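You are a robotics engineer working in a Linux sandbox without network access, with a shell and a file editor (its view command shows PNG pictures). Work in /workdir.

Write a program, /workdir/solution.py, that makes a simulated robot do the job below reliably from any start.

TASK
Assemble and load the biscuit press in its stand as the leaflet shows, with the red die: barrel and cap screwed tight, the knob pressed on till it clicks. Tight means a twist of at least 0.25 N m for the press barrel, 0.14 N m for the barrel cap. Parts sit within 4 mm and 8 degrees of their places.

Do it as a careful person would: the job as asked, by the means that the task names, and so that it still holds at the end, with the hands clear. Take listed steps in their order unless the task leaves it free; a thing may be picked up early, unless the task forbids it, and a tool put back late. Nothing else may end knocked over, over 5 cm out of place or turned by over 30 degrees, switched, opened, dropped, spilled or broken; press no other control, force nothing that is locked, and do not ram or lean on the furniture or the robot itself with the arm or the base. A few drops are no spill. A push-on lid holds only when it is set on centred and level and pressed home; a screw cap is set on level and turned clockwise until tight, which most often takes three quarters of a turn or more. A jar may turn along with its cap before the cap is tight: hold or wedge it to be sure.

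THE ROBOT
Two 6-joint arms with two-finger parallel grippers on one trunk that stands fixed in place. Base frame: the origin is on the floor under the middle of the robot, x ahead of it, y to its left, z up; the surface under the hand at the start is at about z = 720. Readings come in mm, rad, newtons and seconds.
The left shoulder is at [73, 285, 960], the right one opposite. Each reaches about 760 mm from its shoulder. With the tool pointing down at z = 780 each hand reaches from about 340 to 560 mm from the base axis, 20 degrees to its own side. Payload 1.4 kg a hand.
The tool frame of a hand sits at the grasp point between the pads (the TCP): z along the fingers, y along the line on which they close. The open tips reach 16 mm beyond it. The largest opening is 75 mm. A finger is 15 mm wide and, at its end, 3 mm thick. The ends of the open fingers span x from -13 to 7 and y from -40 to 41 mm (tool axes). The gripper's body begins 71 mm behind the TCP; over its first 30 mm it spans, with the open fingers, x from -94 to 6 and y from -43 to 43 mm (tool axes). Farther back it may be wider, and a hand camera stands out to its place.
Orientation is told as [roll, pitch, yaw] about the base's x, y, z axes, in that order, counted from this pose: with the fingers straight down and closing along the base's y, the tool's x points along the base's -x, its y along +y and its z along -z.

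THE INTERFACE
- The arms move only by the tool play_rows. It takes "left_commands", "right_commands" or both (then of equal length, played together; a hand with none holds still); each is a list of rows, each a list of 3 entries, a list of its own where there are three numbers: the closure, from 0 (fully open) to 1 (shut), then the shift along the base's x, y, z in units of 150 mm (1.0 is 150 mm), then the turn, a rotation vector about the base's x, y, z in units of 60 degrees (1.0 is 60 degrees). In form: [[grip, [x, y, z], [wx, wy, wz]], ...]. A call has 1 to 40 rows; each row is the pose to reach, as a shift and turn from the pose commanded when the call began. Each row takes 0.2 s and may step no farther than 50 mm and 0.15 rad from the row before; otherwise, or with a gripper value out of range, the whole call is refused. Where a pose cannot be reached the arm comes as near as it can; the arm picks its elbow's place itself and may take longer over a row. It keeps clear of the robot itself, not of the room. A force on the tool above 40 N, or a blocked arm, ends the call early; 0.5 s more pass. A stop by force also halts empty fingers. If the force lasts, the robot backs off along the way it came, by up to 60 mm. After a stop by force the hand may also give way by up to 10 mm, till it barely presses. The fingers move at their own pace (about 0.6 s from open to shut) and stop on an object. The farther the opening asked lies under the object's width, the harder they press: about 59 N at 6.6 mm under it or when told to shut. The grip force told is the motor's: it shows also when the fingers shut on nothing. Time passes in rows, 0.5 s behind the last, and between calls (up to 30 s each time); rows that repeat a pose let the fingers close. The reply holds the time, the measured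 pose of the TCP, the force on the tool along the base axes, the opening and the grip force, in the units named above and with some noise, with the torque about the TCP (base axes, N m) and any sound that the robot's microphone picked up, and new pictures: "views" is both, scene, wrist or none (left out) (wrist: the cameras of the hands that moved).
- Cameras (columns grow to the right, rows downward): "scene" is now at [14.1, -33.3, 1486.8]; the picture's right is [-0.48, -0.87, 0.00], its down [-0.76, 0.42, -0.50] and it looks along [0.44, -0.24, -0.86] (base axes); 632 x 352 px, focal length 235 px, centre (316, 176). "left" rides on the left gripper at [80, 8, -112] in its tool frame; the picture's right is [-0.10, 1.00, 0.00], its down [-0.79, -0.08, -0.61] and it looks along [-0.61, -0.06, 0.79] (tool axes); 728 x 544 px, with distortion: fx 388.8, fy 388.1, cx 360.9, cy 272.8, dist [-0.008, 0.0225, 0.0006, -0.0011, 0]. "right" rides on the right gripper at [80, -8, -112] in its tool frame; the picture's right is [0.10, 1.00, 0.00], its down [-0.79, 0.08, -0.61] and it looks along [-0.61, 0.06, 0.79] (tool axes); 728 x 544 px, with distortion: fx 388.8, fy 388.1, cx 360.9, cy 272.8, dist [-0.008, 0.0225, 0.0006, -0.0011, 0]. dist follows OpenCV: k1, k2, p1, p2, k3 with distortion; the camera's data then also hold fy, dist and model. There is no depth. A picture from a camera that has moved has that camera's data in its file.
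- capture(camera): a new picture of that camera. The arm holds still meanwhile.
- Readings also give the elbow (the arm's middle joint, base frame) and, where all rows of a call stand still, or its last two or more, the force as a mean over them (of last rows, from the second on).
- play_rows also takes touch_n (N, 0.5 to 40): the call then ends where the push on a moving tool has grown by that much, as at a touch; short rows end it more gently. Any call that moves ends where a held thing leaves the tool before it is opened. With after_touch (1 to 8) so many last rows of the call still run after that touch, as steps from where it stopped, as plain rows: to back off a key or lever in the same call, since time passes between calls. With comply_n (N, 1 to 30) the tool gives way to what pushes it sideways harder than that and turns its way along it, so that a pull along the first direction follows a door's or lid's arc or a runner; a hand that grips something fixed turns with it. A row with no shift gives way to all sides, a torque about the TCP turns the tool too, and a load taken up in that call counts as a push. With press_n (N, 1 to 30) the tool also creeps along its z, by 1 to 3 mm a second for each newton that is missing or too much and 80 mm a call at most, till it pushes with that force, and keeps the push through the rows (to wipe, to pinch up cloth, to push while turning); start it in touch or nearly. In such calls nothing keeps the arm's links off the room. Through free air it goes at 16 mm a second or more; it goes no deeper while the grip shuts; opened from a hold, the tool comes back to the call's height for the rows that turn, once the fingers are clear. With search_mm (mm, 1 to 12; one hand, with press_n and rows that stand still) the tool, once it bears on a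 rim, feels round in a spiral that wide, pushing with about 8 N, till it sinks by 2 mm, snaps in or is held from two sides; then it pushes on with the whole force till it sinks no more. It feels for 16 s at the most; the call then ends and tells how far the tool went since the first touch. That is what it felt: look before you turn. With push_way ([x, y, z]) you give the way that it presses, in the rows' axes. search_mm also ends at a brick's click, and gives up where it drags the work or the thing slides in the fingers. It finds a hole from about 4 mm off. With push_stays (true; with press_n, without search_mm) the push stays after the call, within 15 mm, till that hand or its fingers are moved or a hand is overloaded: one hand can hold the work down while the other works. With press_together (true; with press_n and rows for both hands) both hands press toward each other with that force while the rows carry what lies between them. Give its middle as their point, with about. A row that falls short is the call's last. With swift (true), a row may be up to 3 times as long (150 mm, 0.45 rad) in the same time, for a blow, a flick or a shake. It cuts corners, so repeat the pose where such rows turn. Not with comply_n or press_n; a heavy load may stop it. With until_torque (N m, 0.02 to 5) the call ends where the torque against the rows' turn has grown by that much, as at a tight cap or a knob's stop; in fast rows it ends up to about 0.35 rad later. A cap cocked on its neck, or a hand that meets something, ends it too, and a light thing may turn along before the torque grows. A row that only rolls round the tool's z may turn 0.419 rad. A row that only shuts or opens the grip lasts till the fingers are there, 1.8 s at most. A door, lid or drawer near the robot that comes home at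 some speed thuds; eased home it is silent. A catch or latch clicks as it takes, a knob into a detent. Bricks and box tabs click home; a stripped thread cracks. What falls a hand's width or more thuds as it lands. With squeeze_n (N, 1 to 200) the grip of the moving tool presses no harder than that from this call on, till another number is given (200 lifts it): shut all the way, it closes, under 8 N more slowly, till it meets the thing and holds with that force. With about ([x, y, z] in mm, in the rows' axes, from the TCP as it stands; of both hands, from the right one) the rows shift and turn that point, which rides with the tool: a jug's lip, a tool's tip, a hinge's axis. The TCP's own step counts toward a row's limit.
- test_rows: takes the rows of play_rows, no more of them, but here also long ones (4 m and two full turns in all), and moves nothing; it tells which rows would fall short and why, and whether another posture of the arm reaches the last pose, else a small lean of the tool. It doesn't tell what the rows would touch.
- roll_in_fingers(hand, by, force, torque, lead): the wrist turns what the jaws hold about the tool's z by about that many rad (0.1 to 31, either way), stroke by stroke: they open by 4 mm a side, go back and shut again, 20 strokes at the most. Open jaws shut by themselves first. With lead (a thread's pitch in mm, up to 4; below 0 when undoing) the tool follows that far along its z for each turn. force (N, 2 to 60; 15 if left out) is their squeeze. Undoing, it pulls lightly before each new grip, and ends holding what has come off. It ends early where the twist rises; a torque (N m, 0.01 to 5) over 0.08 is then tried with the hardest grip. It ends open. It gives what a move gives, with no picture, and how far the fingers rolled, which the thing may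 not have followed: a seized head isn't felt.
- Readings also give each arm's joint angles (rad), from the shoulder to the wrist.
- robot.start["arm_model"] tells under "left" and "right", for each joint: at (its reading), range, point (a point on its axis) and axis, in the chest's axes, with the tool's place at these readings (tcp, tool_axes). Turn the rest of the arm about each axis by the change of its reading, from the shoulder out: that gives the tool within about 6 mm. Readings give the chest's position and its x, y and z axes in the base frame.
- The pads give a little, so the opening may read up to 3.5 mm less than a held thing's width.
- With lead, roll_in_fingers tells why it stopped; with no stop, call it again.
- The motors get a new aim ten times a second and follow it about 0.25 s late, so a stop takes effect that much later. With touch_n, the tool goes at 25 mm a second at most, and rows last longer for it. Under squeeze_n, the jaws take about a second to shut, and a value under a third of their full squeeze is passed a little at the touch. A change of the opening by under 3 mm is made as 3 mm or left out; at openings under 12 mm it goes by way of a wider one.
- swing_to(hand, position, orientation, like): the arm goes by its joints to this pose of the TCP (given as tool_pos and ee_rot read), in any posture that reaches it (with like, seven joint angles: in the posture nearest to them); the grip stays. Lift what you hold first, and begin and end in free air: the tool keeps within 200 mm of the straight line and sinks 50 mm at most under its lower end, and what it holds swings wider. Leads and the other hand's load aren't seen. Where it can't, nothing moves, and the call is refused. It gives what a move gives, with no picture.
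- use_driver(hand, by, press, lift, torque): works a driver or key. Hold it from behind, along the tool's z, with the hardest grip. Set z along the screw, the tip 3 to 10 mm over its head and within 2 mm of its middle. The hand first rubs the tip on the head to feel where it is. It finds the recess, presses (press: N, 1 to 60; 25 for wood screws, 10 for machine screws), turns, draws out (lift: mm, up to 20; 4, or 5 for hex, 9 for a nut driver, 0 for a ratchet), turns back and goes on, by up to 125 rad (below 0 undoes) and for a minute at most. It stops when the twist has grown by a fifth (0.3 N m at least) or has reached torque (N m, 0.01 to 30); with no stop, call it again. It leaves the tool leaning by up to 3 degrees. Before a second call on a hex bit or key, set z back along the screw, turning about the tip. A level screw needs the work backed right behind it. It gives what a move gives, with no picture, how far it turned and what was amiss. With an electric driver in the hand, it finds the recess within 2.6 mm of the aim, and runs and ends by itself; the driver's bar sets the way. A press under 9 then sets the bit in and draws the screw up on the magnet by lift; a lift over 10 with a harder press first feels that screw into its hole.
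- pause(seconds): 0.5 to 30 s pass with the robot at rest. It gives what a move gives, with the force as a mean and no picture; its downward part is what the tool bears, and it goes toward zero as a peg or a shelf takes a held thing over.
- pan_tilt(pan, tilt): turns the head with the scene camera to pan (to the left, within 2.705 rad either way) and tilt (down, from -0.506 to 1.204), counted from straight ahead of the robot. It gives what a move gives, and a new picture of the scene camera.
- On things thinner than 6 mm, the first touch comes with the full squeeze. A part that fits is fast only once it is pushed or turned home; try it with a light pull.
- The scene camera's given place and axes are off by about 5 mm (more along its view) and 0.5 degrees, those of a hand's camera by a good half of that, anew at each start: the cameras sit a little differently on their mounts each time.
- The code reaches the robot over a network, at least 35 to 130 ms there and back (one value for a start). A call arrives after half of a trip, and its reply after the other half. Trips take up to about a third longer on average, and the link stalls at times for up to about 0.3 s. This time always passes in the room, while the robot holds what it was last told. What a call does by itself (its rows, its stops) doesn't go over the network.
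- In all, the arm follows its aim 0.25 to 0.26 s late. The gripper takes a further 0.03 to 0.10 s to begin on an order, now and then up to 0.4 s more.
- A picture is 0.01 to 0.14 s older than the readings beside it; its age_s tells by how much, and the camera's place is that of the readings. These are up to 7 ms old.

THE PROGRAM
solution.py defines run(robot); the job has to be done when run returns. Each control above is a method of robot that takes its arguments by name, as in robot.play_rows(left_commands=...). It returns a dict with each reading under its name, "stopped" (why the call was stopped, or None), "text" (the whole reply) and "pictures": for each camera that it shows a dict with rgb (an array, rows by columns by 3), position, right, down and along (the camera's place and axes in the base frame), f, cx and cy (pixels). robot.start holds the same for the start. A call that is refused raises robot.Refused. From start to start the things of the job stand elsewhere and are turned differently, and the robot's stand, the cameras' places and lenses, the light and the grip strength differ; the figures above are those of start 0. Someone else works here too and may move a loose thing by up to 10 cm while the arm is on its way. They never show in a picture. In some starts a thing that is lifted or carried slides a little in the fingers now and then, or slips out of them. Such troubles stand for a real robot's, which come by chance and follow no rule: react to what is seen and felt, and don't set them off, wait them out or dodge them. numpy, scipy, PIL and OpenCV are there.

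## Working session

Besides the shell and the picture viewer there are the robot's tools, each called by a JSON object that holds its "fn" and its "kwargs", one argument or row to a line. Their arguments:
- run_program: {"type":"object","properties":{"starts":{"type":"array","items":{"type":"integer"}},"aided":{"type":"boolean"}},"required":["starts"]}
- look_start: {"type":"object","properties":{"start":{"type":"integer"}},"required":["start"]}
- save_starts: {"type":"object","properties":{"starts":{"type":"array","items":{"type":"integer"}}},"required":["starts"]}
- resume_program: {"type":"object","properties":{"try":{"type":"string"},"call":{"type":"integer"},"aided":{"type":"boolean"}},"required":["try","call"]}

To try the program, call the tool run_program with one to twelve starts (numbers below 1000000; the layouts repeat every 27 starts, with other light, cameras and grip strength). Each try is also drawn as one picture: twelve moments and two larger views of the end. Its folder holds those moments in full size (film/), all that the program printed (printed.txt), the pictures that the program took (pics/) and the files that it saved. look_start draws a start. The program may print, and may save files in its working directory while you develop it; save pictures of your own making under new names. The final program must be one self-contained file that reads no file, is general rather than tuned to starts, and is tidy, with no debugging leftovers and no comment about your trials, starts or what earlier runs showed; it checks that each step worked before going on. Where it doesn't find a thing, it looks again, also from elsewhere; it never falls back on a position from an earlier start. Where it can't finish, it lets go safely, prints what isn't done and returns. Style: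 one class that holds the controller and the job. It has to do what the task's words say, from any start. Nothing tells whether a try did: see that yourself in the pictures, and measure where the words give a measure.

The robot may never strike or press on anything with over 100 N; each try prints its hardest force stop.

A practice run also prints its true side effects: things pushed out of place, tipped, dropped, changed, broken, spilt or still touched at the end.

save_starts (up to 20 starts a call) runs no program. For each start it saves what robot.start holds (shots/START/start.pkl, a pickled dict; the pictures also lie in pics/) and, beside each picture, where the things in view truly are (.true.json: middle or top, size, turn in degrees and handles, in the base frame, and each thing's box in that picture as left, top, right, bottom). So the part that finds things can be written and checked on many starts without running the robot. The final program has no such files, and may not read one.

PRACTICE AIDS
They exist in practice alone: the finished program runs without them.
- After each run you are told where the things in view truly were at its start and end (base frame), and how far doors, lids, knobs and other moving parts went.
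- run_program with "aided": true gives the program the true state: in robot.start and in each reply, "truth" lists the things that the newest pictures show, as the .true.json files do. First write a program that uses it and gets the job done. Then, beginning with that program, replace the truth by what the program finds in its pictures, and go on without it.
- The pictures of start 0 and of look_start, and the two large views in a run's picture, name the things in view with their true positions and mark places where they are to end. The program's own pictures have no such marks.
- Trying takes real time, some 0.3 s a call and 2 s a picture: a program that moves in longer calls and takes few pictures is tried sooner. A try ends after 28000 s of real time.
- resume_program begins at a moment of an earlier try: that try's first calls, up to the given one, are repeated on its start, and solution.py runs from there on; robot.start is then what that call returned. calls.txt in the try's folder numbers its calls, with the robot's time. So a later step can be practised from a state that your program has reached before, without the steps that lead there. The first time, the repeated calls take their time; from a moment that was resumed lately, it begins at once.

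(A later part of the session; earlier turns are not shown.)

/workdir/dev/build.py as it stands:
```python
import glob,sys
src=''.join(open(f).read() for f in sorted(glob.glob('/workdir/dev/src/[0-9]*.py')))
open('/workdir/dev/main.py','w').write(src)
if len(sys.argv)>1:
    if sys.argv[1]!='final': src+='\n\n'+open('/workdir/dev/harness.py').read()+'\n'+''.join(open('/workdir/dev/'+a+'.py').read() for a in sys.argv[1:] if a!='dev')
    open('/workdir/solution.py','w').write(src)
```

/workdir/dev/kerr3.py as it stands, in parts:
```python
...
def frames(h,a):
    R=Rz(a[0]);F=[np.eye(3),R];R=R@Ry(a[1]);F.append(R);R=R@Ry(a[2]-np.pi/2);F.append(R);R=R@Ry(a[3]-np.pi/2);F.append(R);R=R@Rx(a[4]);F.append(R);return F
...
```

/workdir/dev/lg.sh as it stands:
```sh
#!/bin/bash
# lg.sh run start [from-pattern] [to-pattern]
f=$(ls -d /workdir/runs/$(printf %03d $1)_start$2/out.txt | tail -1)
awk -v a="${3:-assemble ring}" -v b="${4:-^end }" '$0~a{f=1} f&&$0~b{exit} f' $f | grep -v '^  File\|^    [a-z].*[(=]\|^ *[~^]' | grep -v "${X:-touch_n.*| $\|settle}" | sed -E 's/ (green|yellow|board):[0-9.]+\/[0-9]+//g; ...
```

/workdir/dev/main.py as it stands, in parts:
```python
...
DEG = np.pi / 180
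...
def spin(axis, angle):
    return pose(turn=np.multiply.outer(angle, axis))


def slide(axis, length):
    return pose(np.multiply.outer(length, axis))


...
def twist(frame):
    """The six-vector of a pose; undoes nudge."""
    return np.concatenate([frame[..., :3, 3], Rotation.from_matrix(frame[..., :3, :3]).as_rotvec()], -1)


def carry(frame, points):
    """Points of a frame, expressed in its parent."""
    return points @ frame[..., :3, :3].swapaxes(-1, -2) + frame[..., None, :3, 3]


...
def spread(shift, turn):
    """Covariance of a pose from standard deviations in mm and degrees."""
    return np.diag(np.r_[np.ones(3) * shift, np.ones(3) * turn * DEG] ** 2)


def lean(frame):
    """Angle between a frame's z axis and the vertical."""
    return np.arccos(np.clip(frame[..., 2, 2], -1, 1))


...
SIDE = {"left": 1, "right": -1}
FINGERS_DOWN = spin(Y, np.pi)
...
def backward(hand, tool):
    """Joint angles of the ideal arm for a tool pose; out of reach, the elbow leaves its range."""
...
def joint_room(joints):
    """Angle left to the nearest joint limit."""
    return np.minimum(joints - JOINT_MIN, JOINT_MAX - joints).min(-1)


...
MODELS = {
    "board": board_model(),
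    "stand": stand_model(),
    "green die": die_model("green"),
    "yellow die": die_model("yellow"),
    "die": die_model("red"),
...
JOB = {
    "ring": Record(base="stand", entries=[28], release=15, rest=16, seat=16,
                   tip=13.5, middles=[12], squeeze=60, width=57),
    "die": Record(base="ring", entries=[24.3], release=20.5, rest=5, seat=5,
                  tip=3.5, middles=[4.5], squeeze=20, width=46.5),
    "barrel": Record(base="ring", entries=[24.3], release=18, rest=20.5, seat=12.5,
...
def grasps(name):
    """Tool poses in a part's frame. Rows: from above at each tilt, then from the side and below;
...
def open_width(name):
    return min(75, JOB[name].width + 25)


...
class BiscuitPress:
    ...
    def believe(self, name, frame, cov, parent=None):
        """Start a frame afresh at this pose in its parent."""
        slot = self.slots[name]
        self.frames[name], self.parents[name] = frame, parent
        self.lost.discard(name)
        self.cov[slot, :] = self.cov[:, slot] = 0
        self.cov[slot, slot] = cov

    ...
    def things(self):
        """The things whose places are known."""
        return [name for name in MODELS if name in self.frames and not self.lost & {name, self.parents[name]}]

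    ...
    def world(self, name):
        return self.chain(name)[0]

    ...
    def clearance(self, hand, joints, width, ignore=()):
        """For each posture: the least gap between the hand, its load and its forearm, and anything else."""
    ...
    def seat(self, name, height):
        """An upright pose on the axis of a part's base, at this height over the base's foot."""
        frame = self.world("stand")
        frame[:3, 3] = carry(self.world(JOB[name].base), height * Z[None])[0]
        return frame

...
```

View /workdir/start0/pics/000_scene.png

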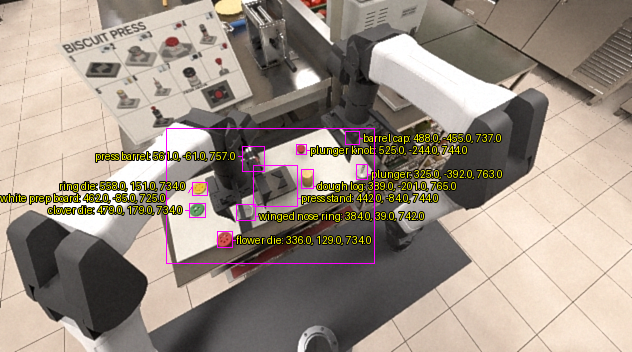

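```bash
cd /workdir/dev && export OMP_NUM_THREADS=1 OPENBLAS_NUM_THREADS=1 && python build.py && cat > t_dbg.py <<'E'
from t_plan import *
import main
for s,name in [(0,'barrel'),(18,'barrel'),(9,'barrel'),(19,'plunger'),(22,'knob')]:
    b=world(s)
    for n in JOB:
        if n==name: break
        b.believe(n,inv(b.world('stand'))@b.seat(n,JOB[n].seat),spread(1,1),'stand')
    f=b.world(name);c=carry(f,MODELS[name].centre[None])[0]
    print('==',s,name,c,'axis',f[:3,2].round(2),'board',b.frames[name][:3,3],'stand',b.world('stand')[:3,3],'byaw',twist(b.world('board'))[5]/DEG)
    for n in b.things():
        d=norm(carry(b.world(n),MODELS[n].centre[None])[0]-c)
        if d<130 and n!=name: print('   near',n,carry(b.world(n),MODELS[n].centre[None])[0],round(d))
    f=f@spin(Z,np.arctan2(f[2,1],f[2,0]))
    for h in SIDE:
        tools=f@grasps(name);flat=tools.reshape(-1,4,4);st=lean(flat@FINGERS_DOWN)<80*DEG
        J=backward(h,flat);room=joint_room(J);ok=st&(room>0.03)
        print('  ',h,'reachable',ok.sum(),'best room',room[st].max().round(3))
        if ok.any():
            b.slack=0
            g=b.clearance(h,J[ok],open_width(name));J2=backward(h,flat[ok]@slide(Z,-60));
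            g2=b.clearance(h,J2,open_width(name));r2=joint_room(J2)
            for i in np.argsort(-g)[:5]:
                k=np.flatnonzero(ok)[i];per={n:b.clearance(h,J[k][None],open_width(name),[m for m in MODELS if m!=n])[0].round(1) for n in b.things()}
                print('     row',k//24,'turn',k%24*15,'lean %.0f'%(lean(flat[k]@FINGERS_DOWN)/DEG),'room %.2f %.2f gap %.1f %.1f'%(room[k],r2[i],g[i],g2[i]),sorted(per.items(),key=lambda x:x[1])[:3])
E
python t_dbg.py
```

```text
== 0 barrel [561. -61. 757.] axis [0.9 0.3 0. ] board [-11.3  51.1  27. ] stand [442. -84. 730.] byaw -92.99999999999999
   near board [462.  -85.  724.5] 107
   near stand [442. -84. 744.] 122
   near die [442. -84. 755.] 121
   near ring [442.  -84.  758.3] 121
   left reachable 68 best room 1.015
     row 36 turn 165 lean 26 room 0.34 0.58 gap 6.3 30.5 [('barrel', np.float64(6.3)), ('stand', np.float64(11.7)), ('board', np.float64(15.2))]
     row 36 turn 150 lean 37 room 0.89 1.05 gap 5.0 20.6 [('stand', np.float64(5.0)), ('barrel', np.float64(5.6)), ('board', np.float64(6.2))]
     row 37 turn 150 lean 37 room 0.52 0.84 gap 4.8 28.2 [('barrel', np.float64(4.8)), ('board', np.float64(5.4)), ('stand', np.float64(14.5))]
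     row 35 turn 150 lean 37 room 0.72 0.98 gap 4.7 28.4 [('barrel', np.float64(4.7)), ('board', np.float64(5.8)), ('stand', np.float64(14.9))]
     row 37 turn 135 lean 49 room 0.88 1.05 gap 3.7 29.0 [('barrel', np.float64(3.7)), ('board', np.float64(3.9)), ('stand', np.float64(7.1))]
   right reachable 56 best room 1.254
     row 36 turn 180 lean 22 room 0.80 0.88 gap 10.3 33.8 [('barrel', np.float64(10.3)), ('stand', np.float64(17.4)), ('board', np.float64(26.0))]
     row 35 turn 180 lean 22 room 0.49 0.64 gap 10.3 31.0 [('barrel', np.float64(10.3)), ('board', np.float64(25.4)), ('stand', np.float64(34.5))]
     row 36 turn 165 lean 26 room 0.69 0.77 gap 9.7 31.2 [('barrel', np.float64(9.7)), ('stand', np.float64(11.9)), ('board', np.float64(16.0))]
     row 35 turn 165 lean 26 room 0.32 0.48 gap 9.5 30.6 [('barrel', np.float64(9.5)), ('board', np.float64(15.4)), ('stand', np.float64(24.5))]
     row 36 turn 195 lean 26 room 0.86 0.95 gap 9.0 33.3 [('barrel', np.float64(9.0)), ('board', np.float64(16.2)), ('stand', np.float64(21.2))]
== 18 barrel [483.  97. 757.] axis [ 1.  -0.1  0. ] board [-100.5  -36.2   27. ] stand [477. -75. 730.] byaw -91.00000000000001
   near board [468.    2.  724.5] 102
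   near cap [364.  132.  739.5] 125
   left reachable 76 best room 1.277
     row 36 turn 195 lean 26 room 1.03 0.88 gap 10.6 35.0 [('barrel', np.float64(10.6)), ('board', np.float64(17.5)), ('stand', np.float64(24.7))]
     row 35 turn 195 lean 26 room 0.95 0.82 gap 10.4 32.2 [('barrel', np.float64(10.4)), ('board', np.float64(17.0)), ('stand', np.float64(24.2))]
     row 37 turn 195 lean 26 room 0.84 0.75 gap 10.3 31.8 [('barrel', np.float64(10.3)), ('board', np.float64(16.5)), ('stand', np.float64(25.6))]
     row 33 turn 195 lean 15 room 0.30 0.04 gap 10.2 36.3 [('barrel', np.float64(10.2)), ('board', np.float64(18.3)), ('stand', np.float64(22.5))]
     row 32 turn 180 lean 0 room 0.35 0.13 gap 10.0 36.0 [('barrel', np.float64(10.0)), ('board', np.float64(28.0)), ('stand', np.float64(35.2))]
   right reachable 70 best room 1.113
     row 36 turn 195 lean 26 room 0.79 0.94 gap 6.7 31.7 [('barrel', np.float64(6.7)), ('board', np.float64(16.0)), ('stand', np.float64(23.1))]
     row 37 turn 195 lean 26 room 0.36 0.60 gap 6.7 28.7 [('barrel', np.float64(6.7)), ('board', np.float64(15.1)), ('stand', np.float64(24.2))]
     row 35 turn 195 lean 26 room 0.61 0.78 gap 6.6 29.0 [('barrel', np.float64(6.6)), ('board', np.float64(15.5)), ('stand', np.float64(21.4))]
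     row 33 turn 210 lean 30 room 0.58 0.72 gap 5.7 32.5 [('barrel', np.float64(5.7)), ('board', np.float64(8.1)), ('stand', np.float64(15.1))]
     row 36 turn 210 lean 37 room 1.11 1.12 gap 5.7 32.1 [('barrel', np.float64(5.7)), ('board', np.float64(7.0)), ('stand', np.float64(13.1))]
== 9 barrel [489. 165. 757.] axis [ 0.9 -0.5  0. ] board [-179.2   71.7   27. ] stand [284. -99. 730.] byaw -91.00000000000001
   near yellow die [460. 251. 734.] 94
   left reachable 82 best room 1.294
     row 39 turn 165 lean 47 room 0.84 0.71 gap 10.4 25.2 [('barrel', np.float64(10.4)), ('green die', np.float64(13.9)), ('yellow die', np.float64(14.0))]
     row 36 turn 165 lean 26 room 1.15 0.99 gap 10.4 35.2 [('barrel', np.float64(10.4)), ('yellow die', np.float64(16.1)), ('board', np.float64(17.9))]
     row 40 turn 165 lean 47 room 1.10 0.94 gap 10.3 22.5 [('barrel', np.float64(10.3)), ('green die', np.float64(13.2)), ('yellow die', np.float64(16.9))]
     row 35 turn 165 lean 26 room 1.08 0.94 gap 10.3 32.5 [('barrel', np.float64(10.3)), ('board', np.float64(17.4)), ('stand', np.float64(26.5))]
     row 38 turn 165 lean 47 room 0.97 0.83 gap 10.3 25.1 [('barrel', np.float64(10.3)), ('green die', np.float64(13.5)), ('board', np.float64(16.5))]
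   right reachable 98 best room 0.77
     row 24 turn 30 lean 30 room 0.36 0.36 gap 6.6 33.1 [('barrel', np.float64(6.6)), ('board', np.float64(7.1)), ('stand', np.float64(16.2))]
     row 21 turn 30 lean 37 room 0.47 0.51 gap 6.2 30.9 [('board', np.float64(6.2)), ('barrel', np.float64(6.7)), ('stand', np.float64(15.3))]
     row 27 turn 30 lean 33 room 0.27 0.23 gap 5.9 30.4 [('barrel', np.float64(5.9)), ('board', np.float64(6.2)), ('stand', np.float64(15.3))]
     row 39 turn 210 lean 52 room 0.54 0.44 gap 5.1 19.8 [('board', np.float64(5.1)), ('barrel', np.float64(6.5)), ('green die', np.float64(9.0))]
     row 36 turn 210 lean 37 room 0.65 0.62 gap 4.3 30.6 [('barrel', np.float64(4.3)), ('board', np.float64(5.8)), ('stand', np.float64(14.9))]
== 19 plunger [ 715. -251.  758.] axis [0.4 0.  0.9] board [291.7 145.4  -2.4] stand [481. 103. 730.] byaw -87.99999999999999
   left reachable 0 best room -0.11
   right reachable 12 best room 0.93
     row 21 turn 195 lean 52 room 0.68 1.04 gap 11.9 21.4 [('plunger', np.float64(11.9)), ('board', np.float64(18.9)), ('stand', np.float64(24.9))]
     row 21 turn 180 lean 51 room 0.73 1.09 gap 11.8 36.0 [('plunger', np.float64(11.8)), ('board', np.float64(21.0)), ('stand', np.float64(30.1))]
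     row 21 turn 165 lean 52 room 0.63 0.98 gap -1.8 25.6 [('cap', np.float64(-1.8)), ('plunger', np.float64(11.7)), ('board', np.float64(18.8))]
     row 21 turn 210 lean 55 room 0.44 0.80 gap -13.1 -28.0 [('board', np.float64(-13.1)), ('stand', np.float64(-13.1)), ('green die', np.float64(-13.1))]
     row 21 turn 150 lean 55 room 0.28 0.68 gap -17.3 18.0 [('cap', np.float64(-17.3)), ('plunger', np.float64(11.8)), ('board', np.float64(12.3))]
== 22 knob [ 754.  -128.   744.2] axis [0. 0. 1.] board [332.5  41.3   0. ] stand [501.  74. 730.] byaw -47.0
   left reachable 0 best room -0.11
   right reachable 8 best room 0.656
     row 16 turn 105 lean 60 room 0.36 0.92 gap -18.0 13.1 [('board', np.float64(-18.0)), ('stand', np.float64(-8.9)), ('green die', np.float64(-8.9))]
     row 16 turn 120 lean 60 room 0.35 0.92 gap -18.0 13.1 [('board', np.float64(-18.0)), ('stand', np.float64(-8.9)), ('green die', np.float64(-8.9))]
     row 16 turn 90 lean 60 room 0.07 0.77 gap -18.2 12.8 [('board', np.float64(-18.2)), ('stand', np.float64(-9.1)), ('green die', np.float64(-9.1))]
     row 21 turn 105 lean 75 room 0.66 0.70 gap -50.6 -33.9 [('board', np.float64(-50.6)), ('stand', np.float64(-50.6)), ('green die', np.float64(-50.6))]
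     row 21 turn 120 lean 75 room 0.65 0.71 gap -50.6 -33.9 [('board', np.float64(-50.6)), ('stand', np.float64(-50.6)), ('green die', np.float64(-50.6))]
```

```bash
cd /workdir/dev && W=190 X='touch_n.*| $\|settle\|look' ./lg.sh 12 26 'assemble plunger' | grep -v 'turn [1-5]' | head -70
```

```text
#222 t463 assemble plunger
#222 t463 plan plunger -> R{cost=1.82 hand=right spot=None tilt=22.50} 0.2s
#222 t463 pick plunger R{cost=1.82 hand=right spot=None tilt=22.50}
   #229 right 1 {'squeeze_n': 30} F [-0.3, -0.2, 0.8] M [-0.01, -0.04, -0.01] w 9.0 37.7 | 
#231 t481 insert right plunger
    pecked plunger [ 1.67 -1.52 97.02] [0.14 0.17] F [-0.2, 0.1, 1.2] [-0.04, 0.0, -0.03]
    lowered plunger [ 1.39 -0.59 75.79] [-0.13 -0.12] F [-1.3, -0.5, 3.7] [-0.02, 0.02, 0.03]
#242 t511 lower right plunger 3.93 100 70 -> True 18.8s
    seen plunger [ 1.23 -0.04 76.82] [-0.06 -0.28] F [-0.2, -0.6, 3.5] [-0.03, 0.06, 0.0]
#243 t512 let_go right plunger stand
    released plunger [ 1.23 -0.16 76.67] [ 0.3  -0.14] F None None
#247 t516 assemble cap
#247 t516 plan cap -> R{cost=2.62 hand=right spot=None tilt=30.00} 0.2s
#247 t516 pick cap R{cost=2.62 hand=right spot=None tilt=30.00}
   #254 right 1 {'squeeze_n': 40} F [-0.7, 0.5, 0.1] M [-0.01, 0.05, 0.02] w 57.0 37.3 | 
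#256 t532 insert right cap
    pecked cap [  0.73  -0.64 133.13] [0.17 0.11] F [0.0, -0.2, 0.6] [-0.05, 0.03, 0.01]
    lowered cap [ 0.51  0.73 94.64] [ 0.13 -0.28] F [0.9, -1.2, 4.8] [-0.15, 0.08, 0.04]
#266 t560 lower right cap 4.97 137 88 -> True 19.1s
    seen cap [ 0.35  0.95 95.62] [-0.06 -0.55] F [1.3, 0.5, 5.3] [-0.12, 0.07, -0.01]
#267 t561 screw right cap
   #268 right 6 {'until_torque': 0.45} F [5.7, 0.5, 2.3] M [-0.13, -0.02, 0.04] w 57.0 32.7 | 
    turn 0 15 cap [ 1.3  -0.44 96.77] [-0.21 -0.9 ] F [5.7, 0.5, 2.3] [-0.13, -0.02, 0.04]
   #269 right 6 {'until_torque': 0.45} F [-0.8, 0.3, 2.4] M [-0.1, -0.03, 0.08] w 57.0 32.9 | 
    turn 0 30 cap [ 0.93  1.13 95.97] [-0.28 -0.71] F [-0.8, 0.3, 2.4] [-0.1, -0.03, 0.08]
   #270 right 6 {'until_torque': 0.45} F [1.4, -0.3, 3.1] M [-0.03, 0.05, 0.06] w 57.0 32.4 | 
    turn 0 45 cap [ 0.98  1.04 95.72] [-0.6  -0.56] F [1.4, -0.3, 3.1] [-0.03, 0.05, 0.06]
   #271 right 6 {'until_torque': 0.45} F [-1.5, -0.7, 1.3] M [0.15, 0.04, 0.06] w 57.0 32.3 | 
    turn 0 60 cap [ 0.73  0.87 95.24] [-0.76 -0.13] F [-1.5, -0.7, 1.3] [0.15, 0.04, 0.06]
   #272 right 6 {'until_torque': 0.45} F [3.5, 1.0, 0.2] M [0.08, 0.06, 0.07] w 57.0 32.9 | 
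    turn 0 75 cap [ 0.73  0.78 95.73] [-0.92  0.05] F [3.5, 1.0, 0.2] [0.08, 0.06, 0.07]
   #273 right 6 {'until_torque': 0.45} F [-2.1, -1.8, 0.4] M [0.04, -0.08, 0.06] w 57.0 32.5 | 
    turn 0 90 cap [ 1.25  0.36 95.16] [-0.76  0.13] F [-2.1, -1.8, 0.4] [0.04, -0.08, 0.06]
   #274 right 6 {'until_torque': 0.45} F [-3.3, -1.4, 0.8] M [-0.02, -0.1, 0.07] w 57.0 31.9 | 
    turn 0 105 cap [ 1.5   0.08 94.79] [-0.48  0.28] F [-3.3, -1.4, 0.8] [-0.02, -0.1, 0.07]
   #275 right 6 {'until_torque': 0.45} F [-2.6, -2.0, 0.2] M [0.05, -0.08, 0.04] w 57.0 32.4 | 
    turn 0 120 cap [ 1.25  0.36 94.55] [-0.64  0.53] F [-2.6, -2.0, 0.2] [0.05, -0.08, 0.04]
    open cap [ 0.44  0.87 94.69] [-0.19 -0.36] F None None
   #281 right 1 {'squeeze_n': 25} F [0.9, 0.6, -0.2] M [0.03, -0.12, 0.03] w 57.3 21.2 | 
   #282 right 6 {'until_torque': 0.45} F [1.4, -0.5, 3.1] M [-0.06, 0.0, 0.03] w 57.3 21.2 | 
   #283 right 6 {'until_torque': 0.45} F [0.5, 0.0, 2.7] M [-0.06, -0.01, 0.1] w 57.3 21.3 | 
   #284 right 6 {'until_torque': 0.45} F [1.2, -1.1, 2.0] M [0.07, 0.04, 0.1] w 57.3 21.6 | 
   #285 right 6 {'until_torque': 0.45} F [1.3, -0.5, 4.4] M [0.0, 0.06, 0.08] w 57.3 21.6 | 
   #286 right 6 {'until_torque': 0.45} F [-2.6, -1.7, 0.6] M [0.05, -0.11, 0.06] w 57.3 21.3 | 
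   #287 right 6 {'until_torque': 0.45} F [-2.9, -1.9, 0.3] M [-0.03, -0.07, 0.04] w 57.3 21.3 | 
   #288 right 6 {'until_torque': 0.45} F [2.2, 2.3, 0.0] M [0.0, -0.02, 0.0] w 57.3 21.4 | 
   #289 right 6 {'until_torque': 0.45} F [-3.5, -2.0, -0.3] M [0.03, -0.04, 0.04] w 57.3 21.5 | 
    open cap [ 0.53  1.15 93.57] [-0.19 -0.46] F None None
   #295 right 1 {'squeeze_n': 25} F [0.4, 0.9, 0.1] M [0.03, 0.05, 0.0] w 57.3 21.1 | 
   #296 right 6 {'until_torque': 0.45} F [0.9, -1.0, 1.7] M [0.02, 0.05, 0.06] w 57.3 21.6 | 
   #297 right 6 {'until_torque': 0.45} F [0.0, -0.4, 1.8] M [-0.06, -0.06, 0.03] w 57.3 21.3 | 
   #298 right 6 {'until_torque': 0.45} F [0.6, -1.2, 2.7] M [0.01, -0.03, 0.06] w 57.3 21.3 | 
   #299 right 6 {'until_torque': 0.45} F [-1.3, -1.0, 1.7] M [0.02, -0.02, 0.05] w 57.3 21.9 | 
   #300 right 6 {'until_torque': 0.45} F [1.9, 0.8, 1.0] M [0.0, 0.07, 0.12] w 57.3 21.7 | 
   #301 right 6 {'until_torque': 0.45} F [-1.7, -2.4, -1.4] M [0.01, -0.04, 0.08] w 57.3 21.7 | 
   #302 right 6 {'until_torque': 0.45} F [-3.3, -2.0, -0.6] M [0.0, -0.13, 0.08] w 57.3 21.3 | 
   #303 right 6 {'until_torque': 0.45} F [3.1, 1.6, 0.8] M [0.1, 0.04, 0.08] w 57.3 21.8 | 
    open cap [ 0.58  0.95 92.77] [-0.25 -0.42] F None None
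   #309 right 1 {'squeeze_n': 25} F [4.4, 0.9, 2.7] M [0.06, 0.19, 0.01] w 57.0 21.7 | 
   #310 right 6 {'until_torque': 0.45} F [1.9, 0.6, 2.7] M [-0.01, 0.01, 0.03] w 57.0 21.8 | 
   #311 right 6 {'until_torque': 0.45} F [1.4, -1.9, 2.9] M [0.08, 0.08, 0.05] w 57.0 21.1 | 
   #312 right 6 {'until_torque': 0.45} F [0.7, -0.9, 3.5] M [0.0, 0.06, 0.05] w 57.0 21.2 | 
   #313 right 6 {'until_torque': 0.45} F [-0.1, -0.1, 2.0] M [0.03, 0.02, 0.03] w 57.0 21.5 | 
   #314 right 6 {'until_torque': 0.45} F [-3.0, -1.2, 0.1] M [0.05, -0.05, 0.06] w 57.0 21.2 | 
   #315 right 6 {'until_torque': 0.45} F [-3.5, -2.1, 0.5] M [0.04, -0.03, 0.06] w 57.0 21.1 | 
   #316 right 6 {'until_torque': 0.45} F [-3.7, -2.0, 0.0] M [0.02, -0.07, 0.06] w 57.0 21.0 | 
   #317 right 6 {'until_torque': 0.45} F [1.5, 0.4, 0.2] M [0.0, -0.04, 0.05] w 57.0 21.1 | 
    open cap [ 0.43  0.83 91.63] [-0.19 -0.39] F None None
   #323 right 1 {'squeeze_n': 25} F [-1.0, 0.5, 0.3] M [0.07, 0.03, -0.01] w 57.3 21.0 | 
   #324 right 6 {'until_torque': 0.45} F [2.2, -0.6, 2.6] M [0.03, 0.03, 0.08] w 57.3 20.9 | 
```

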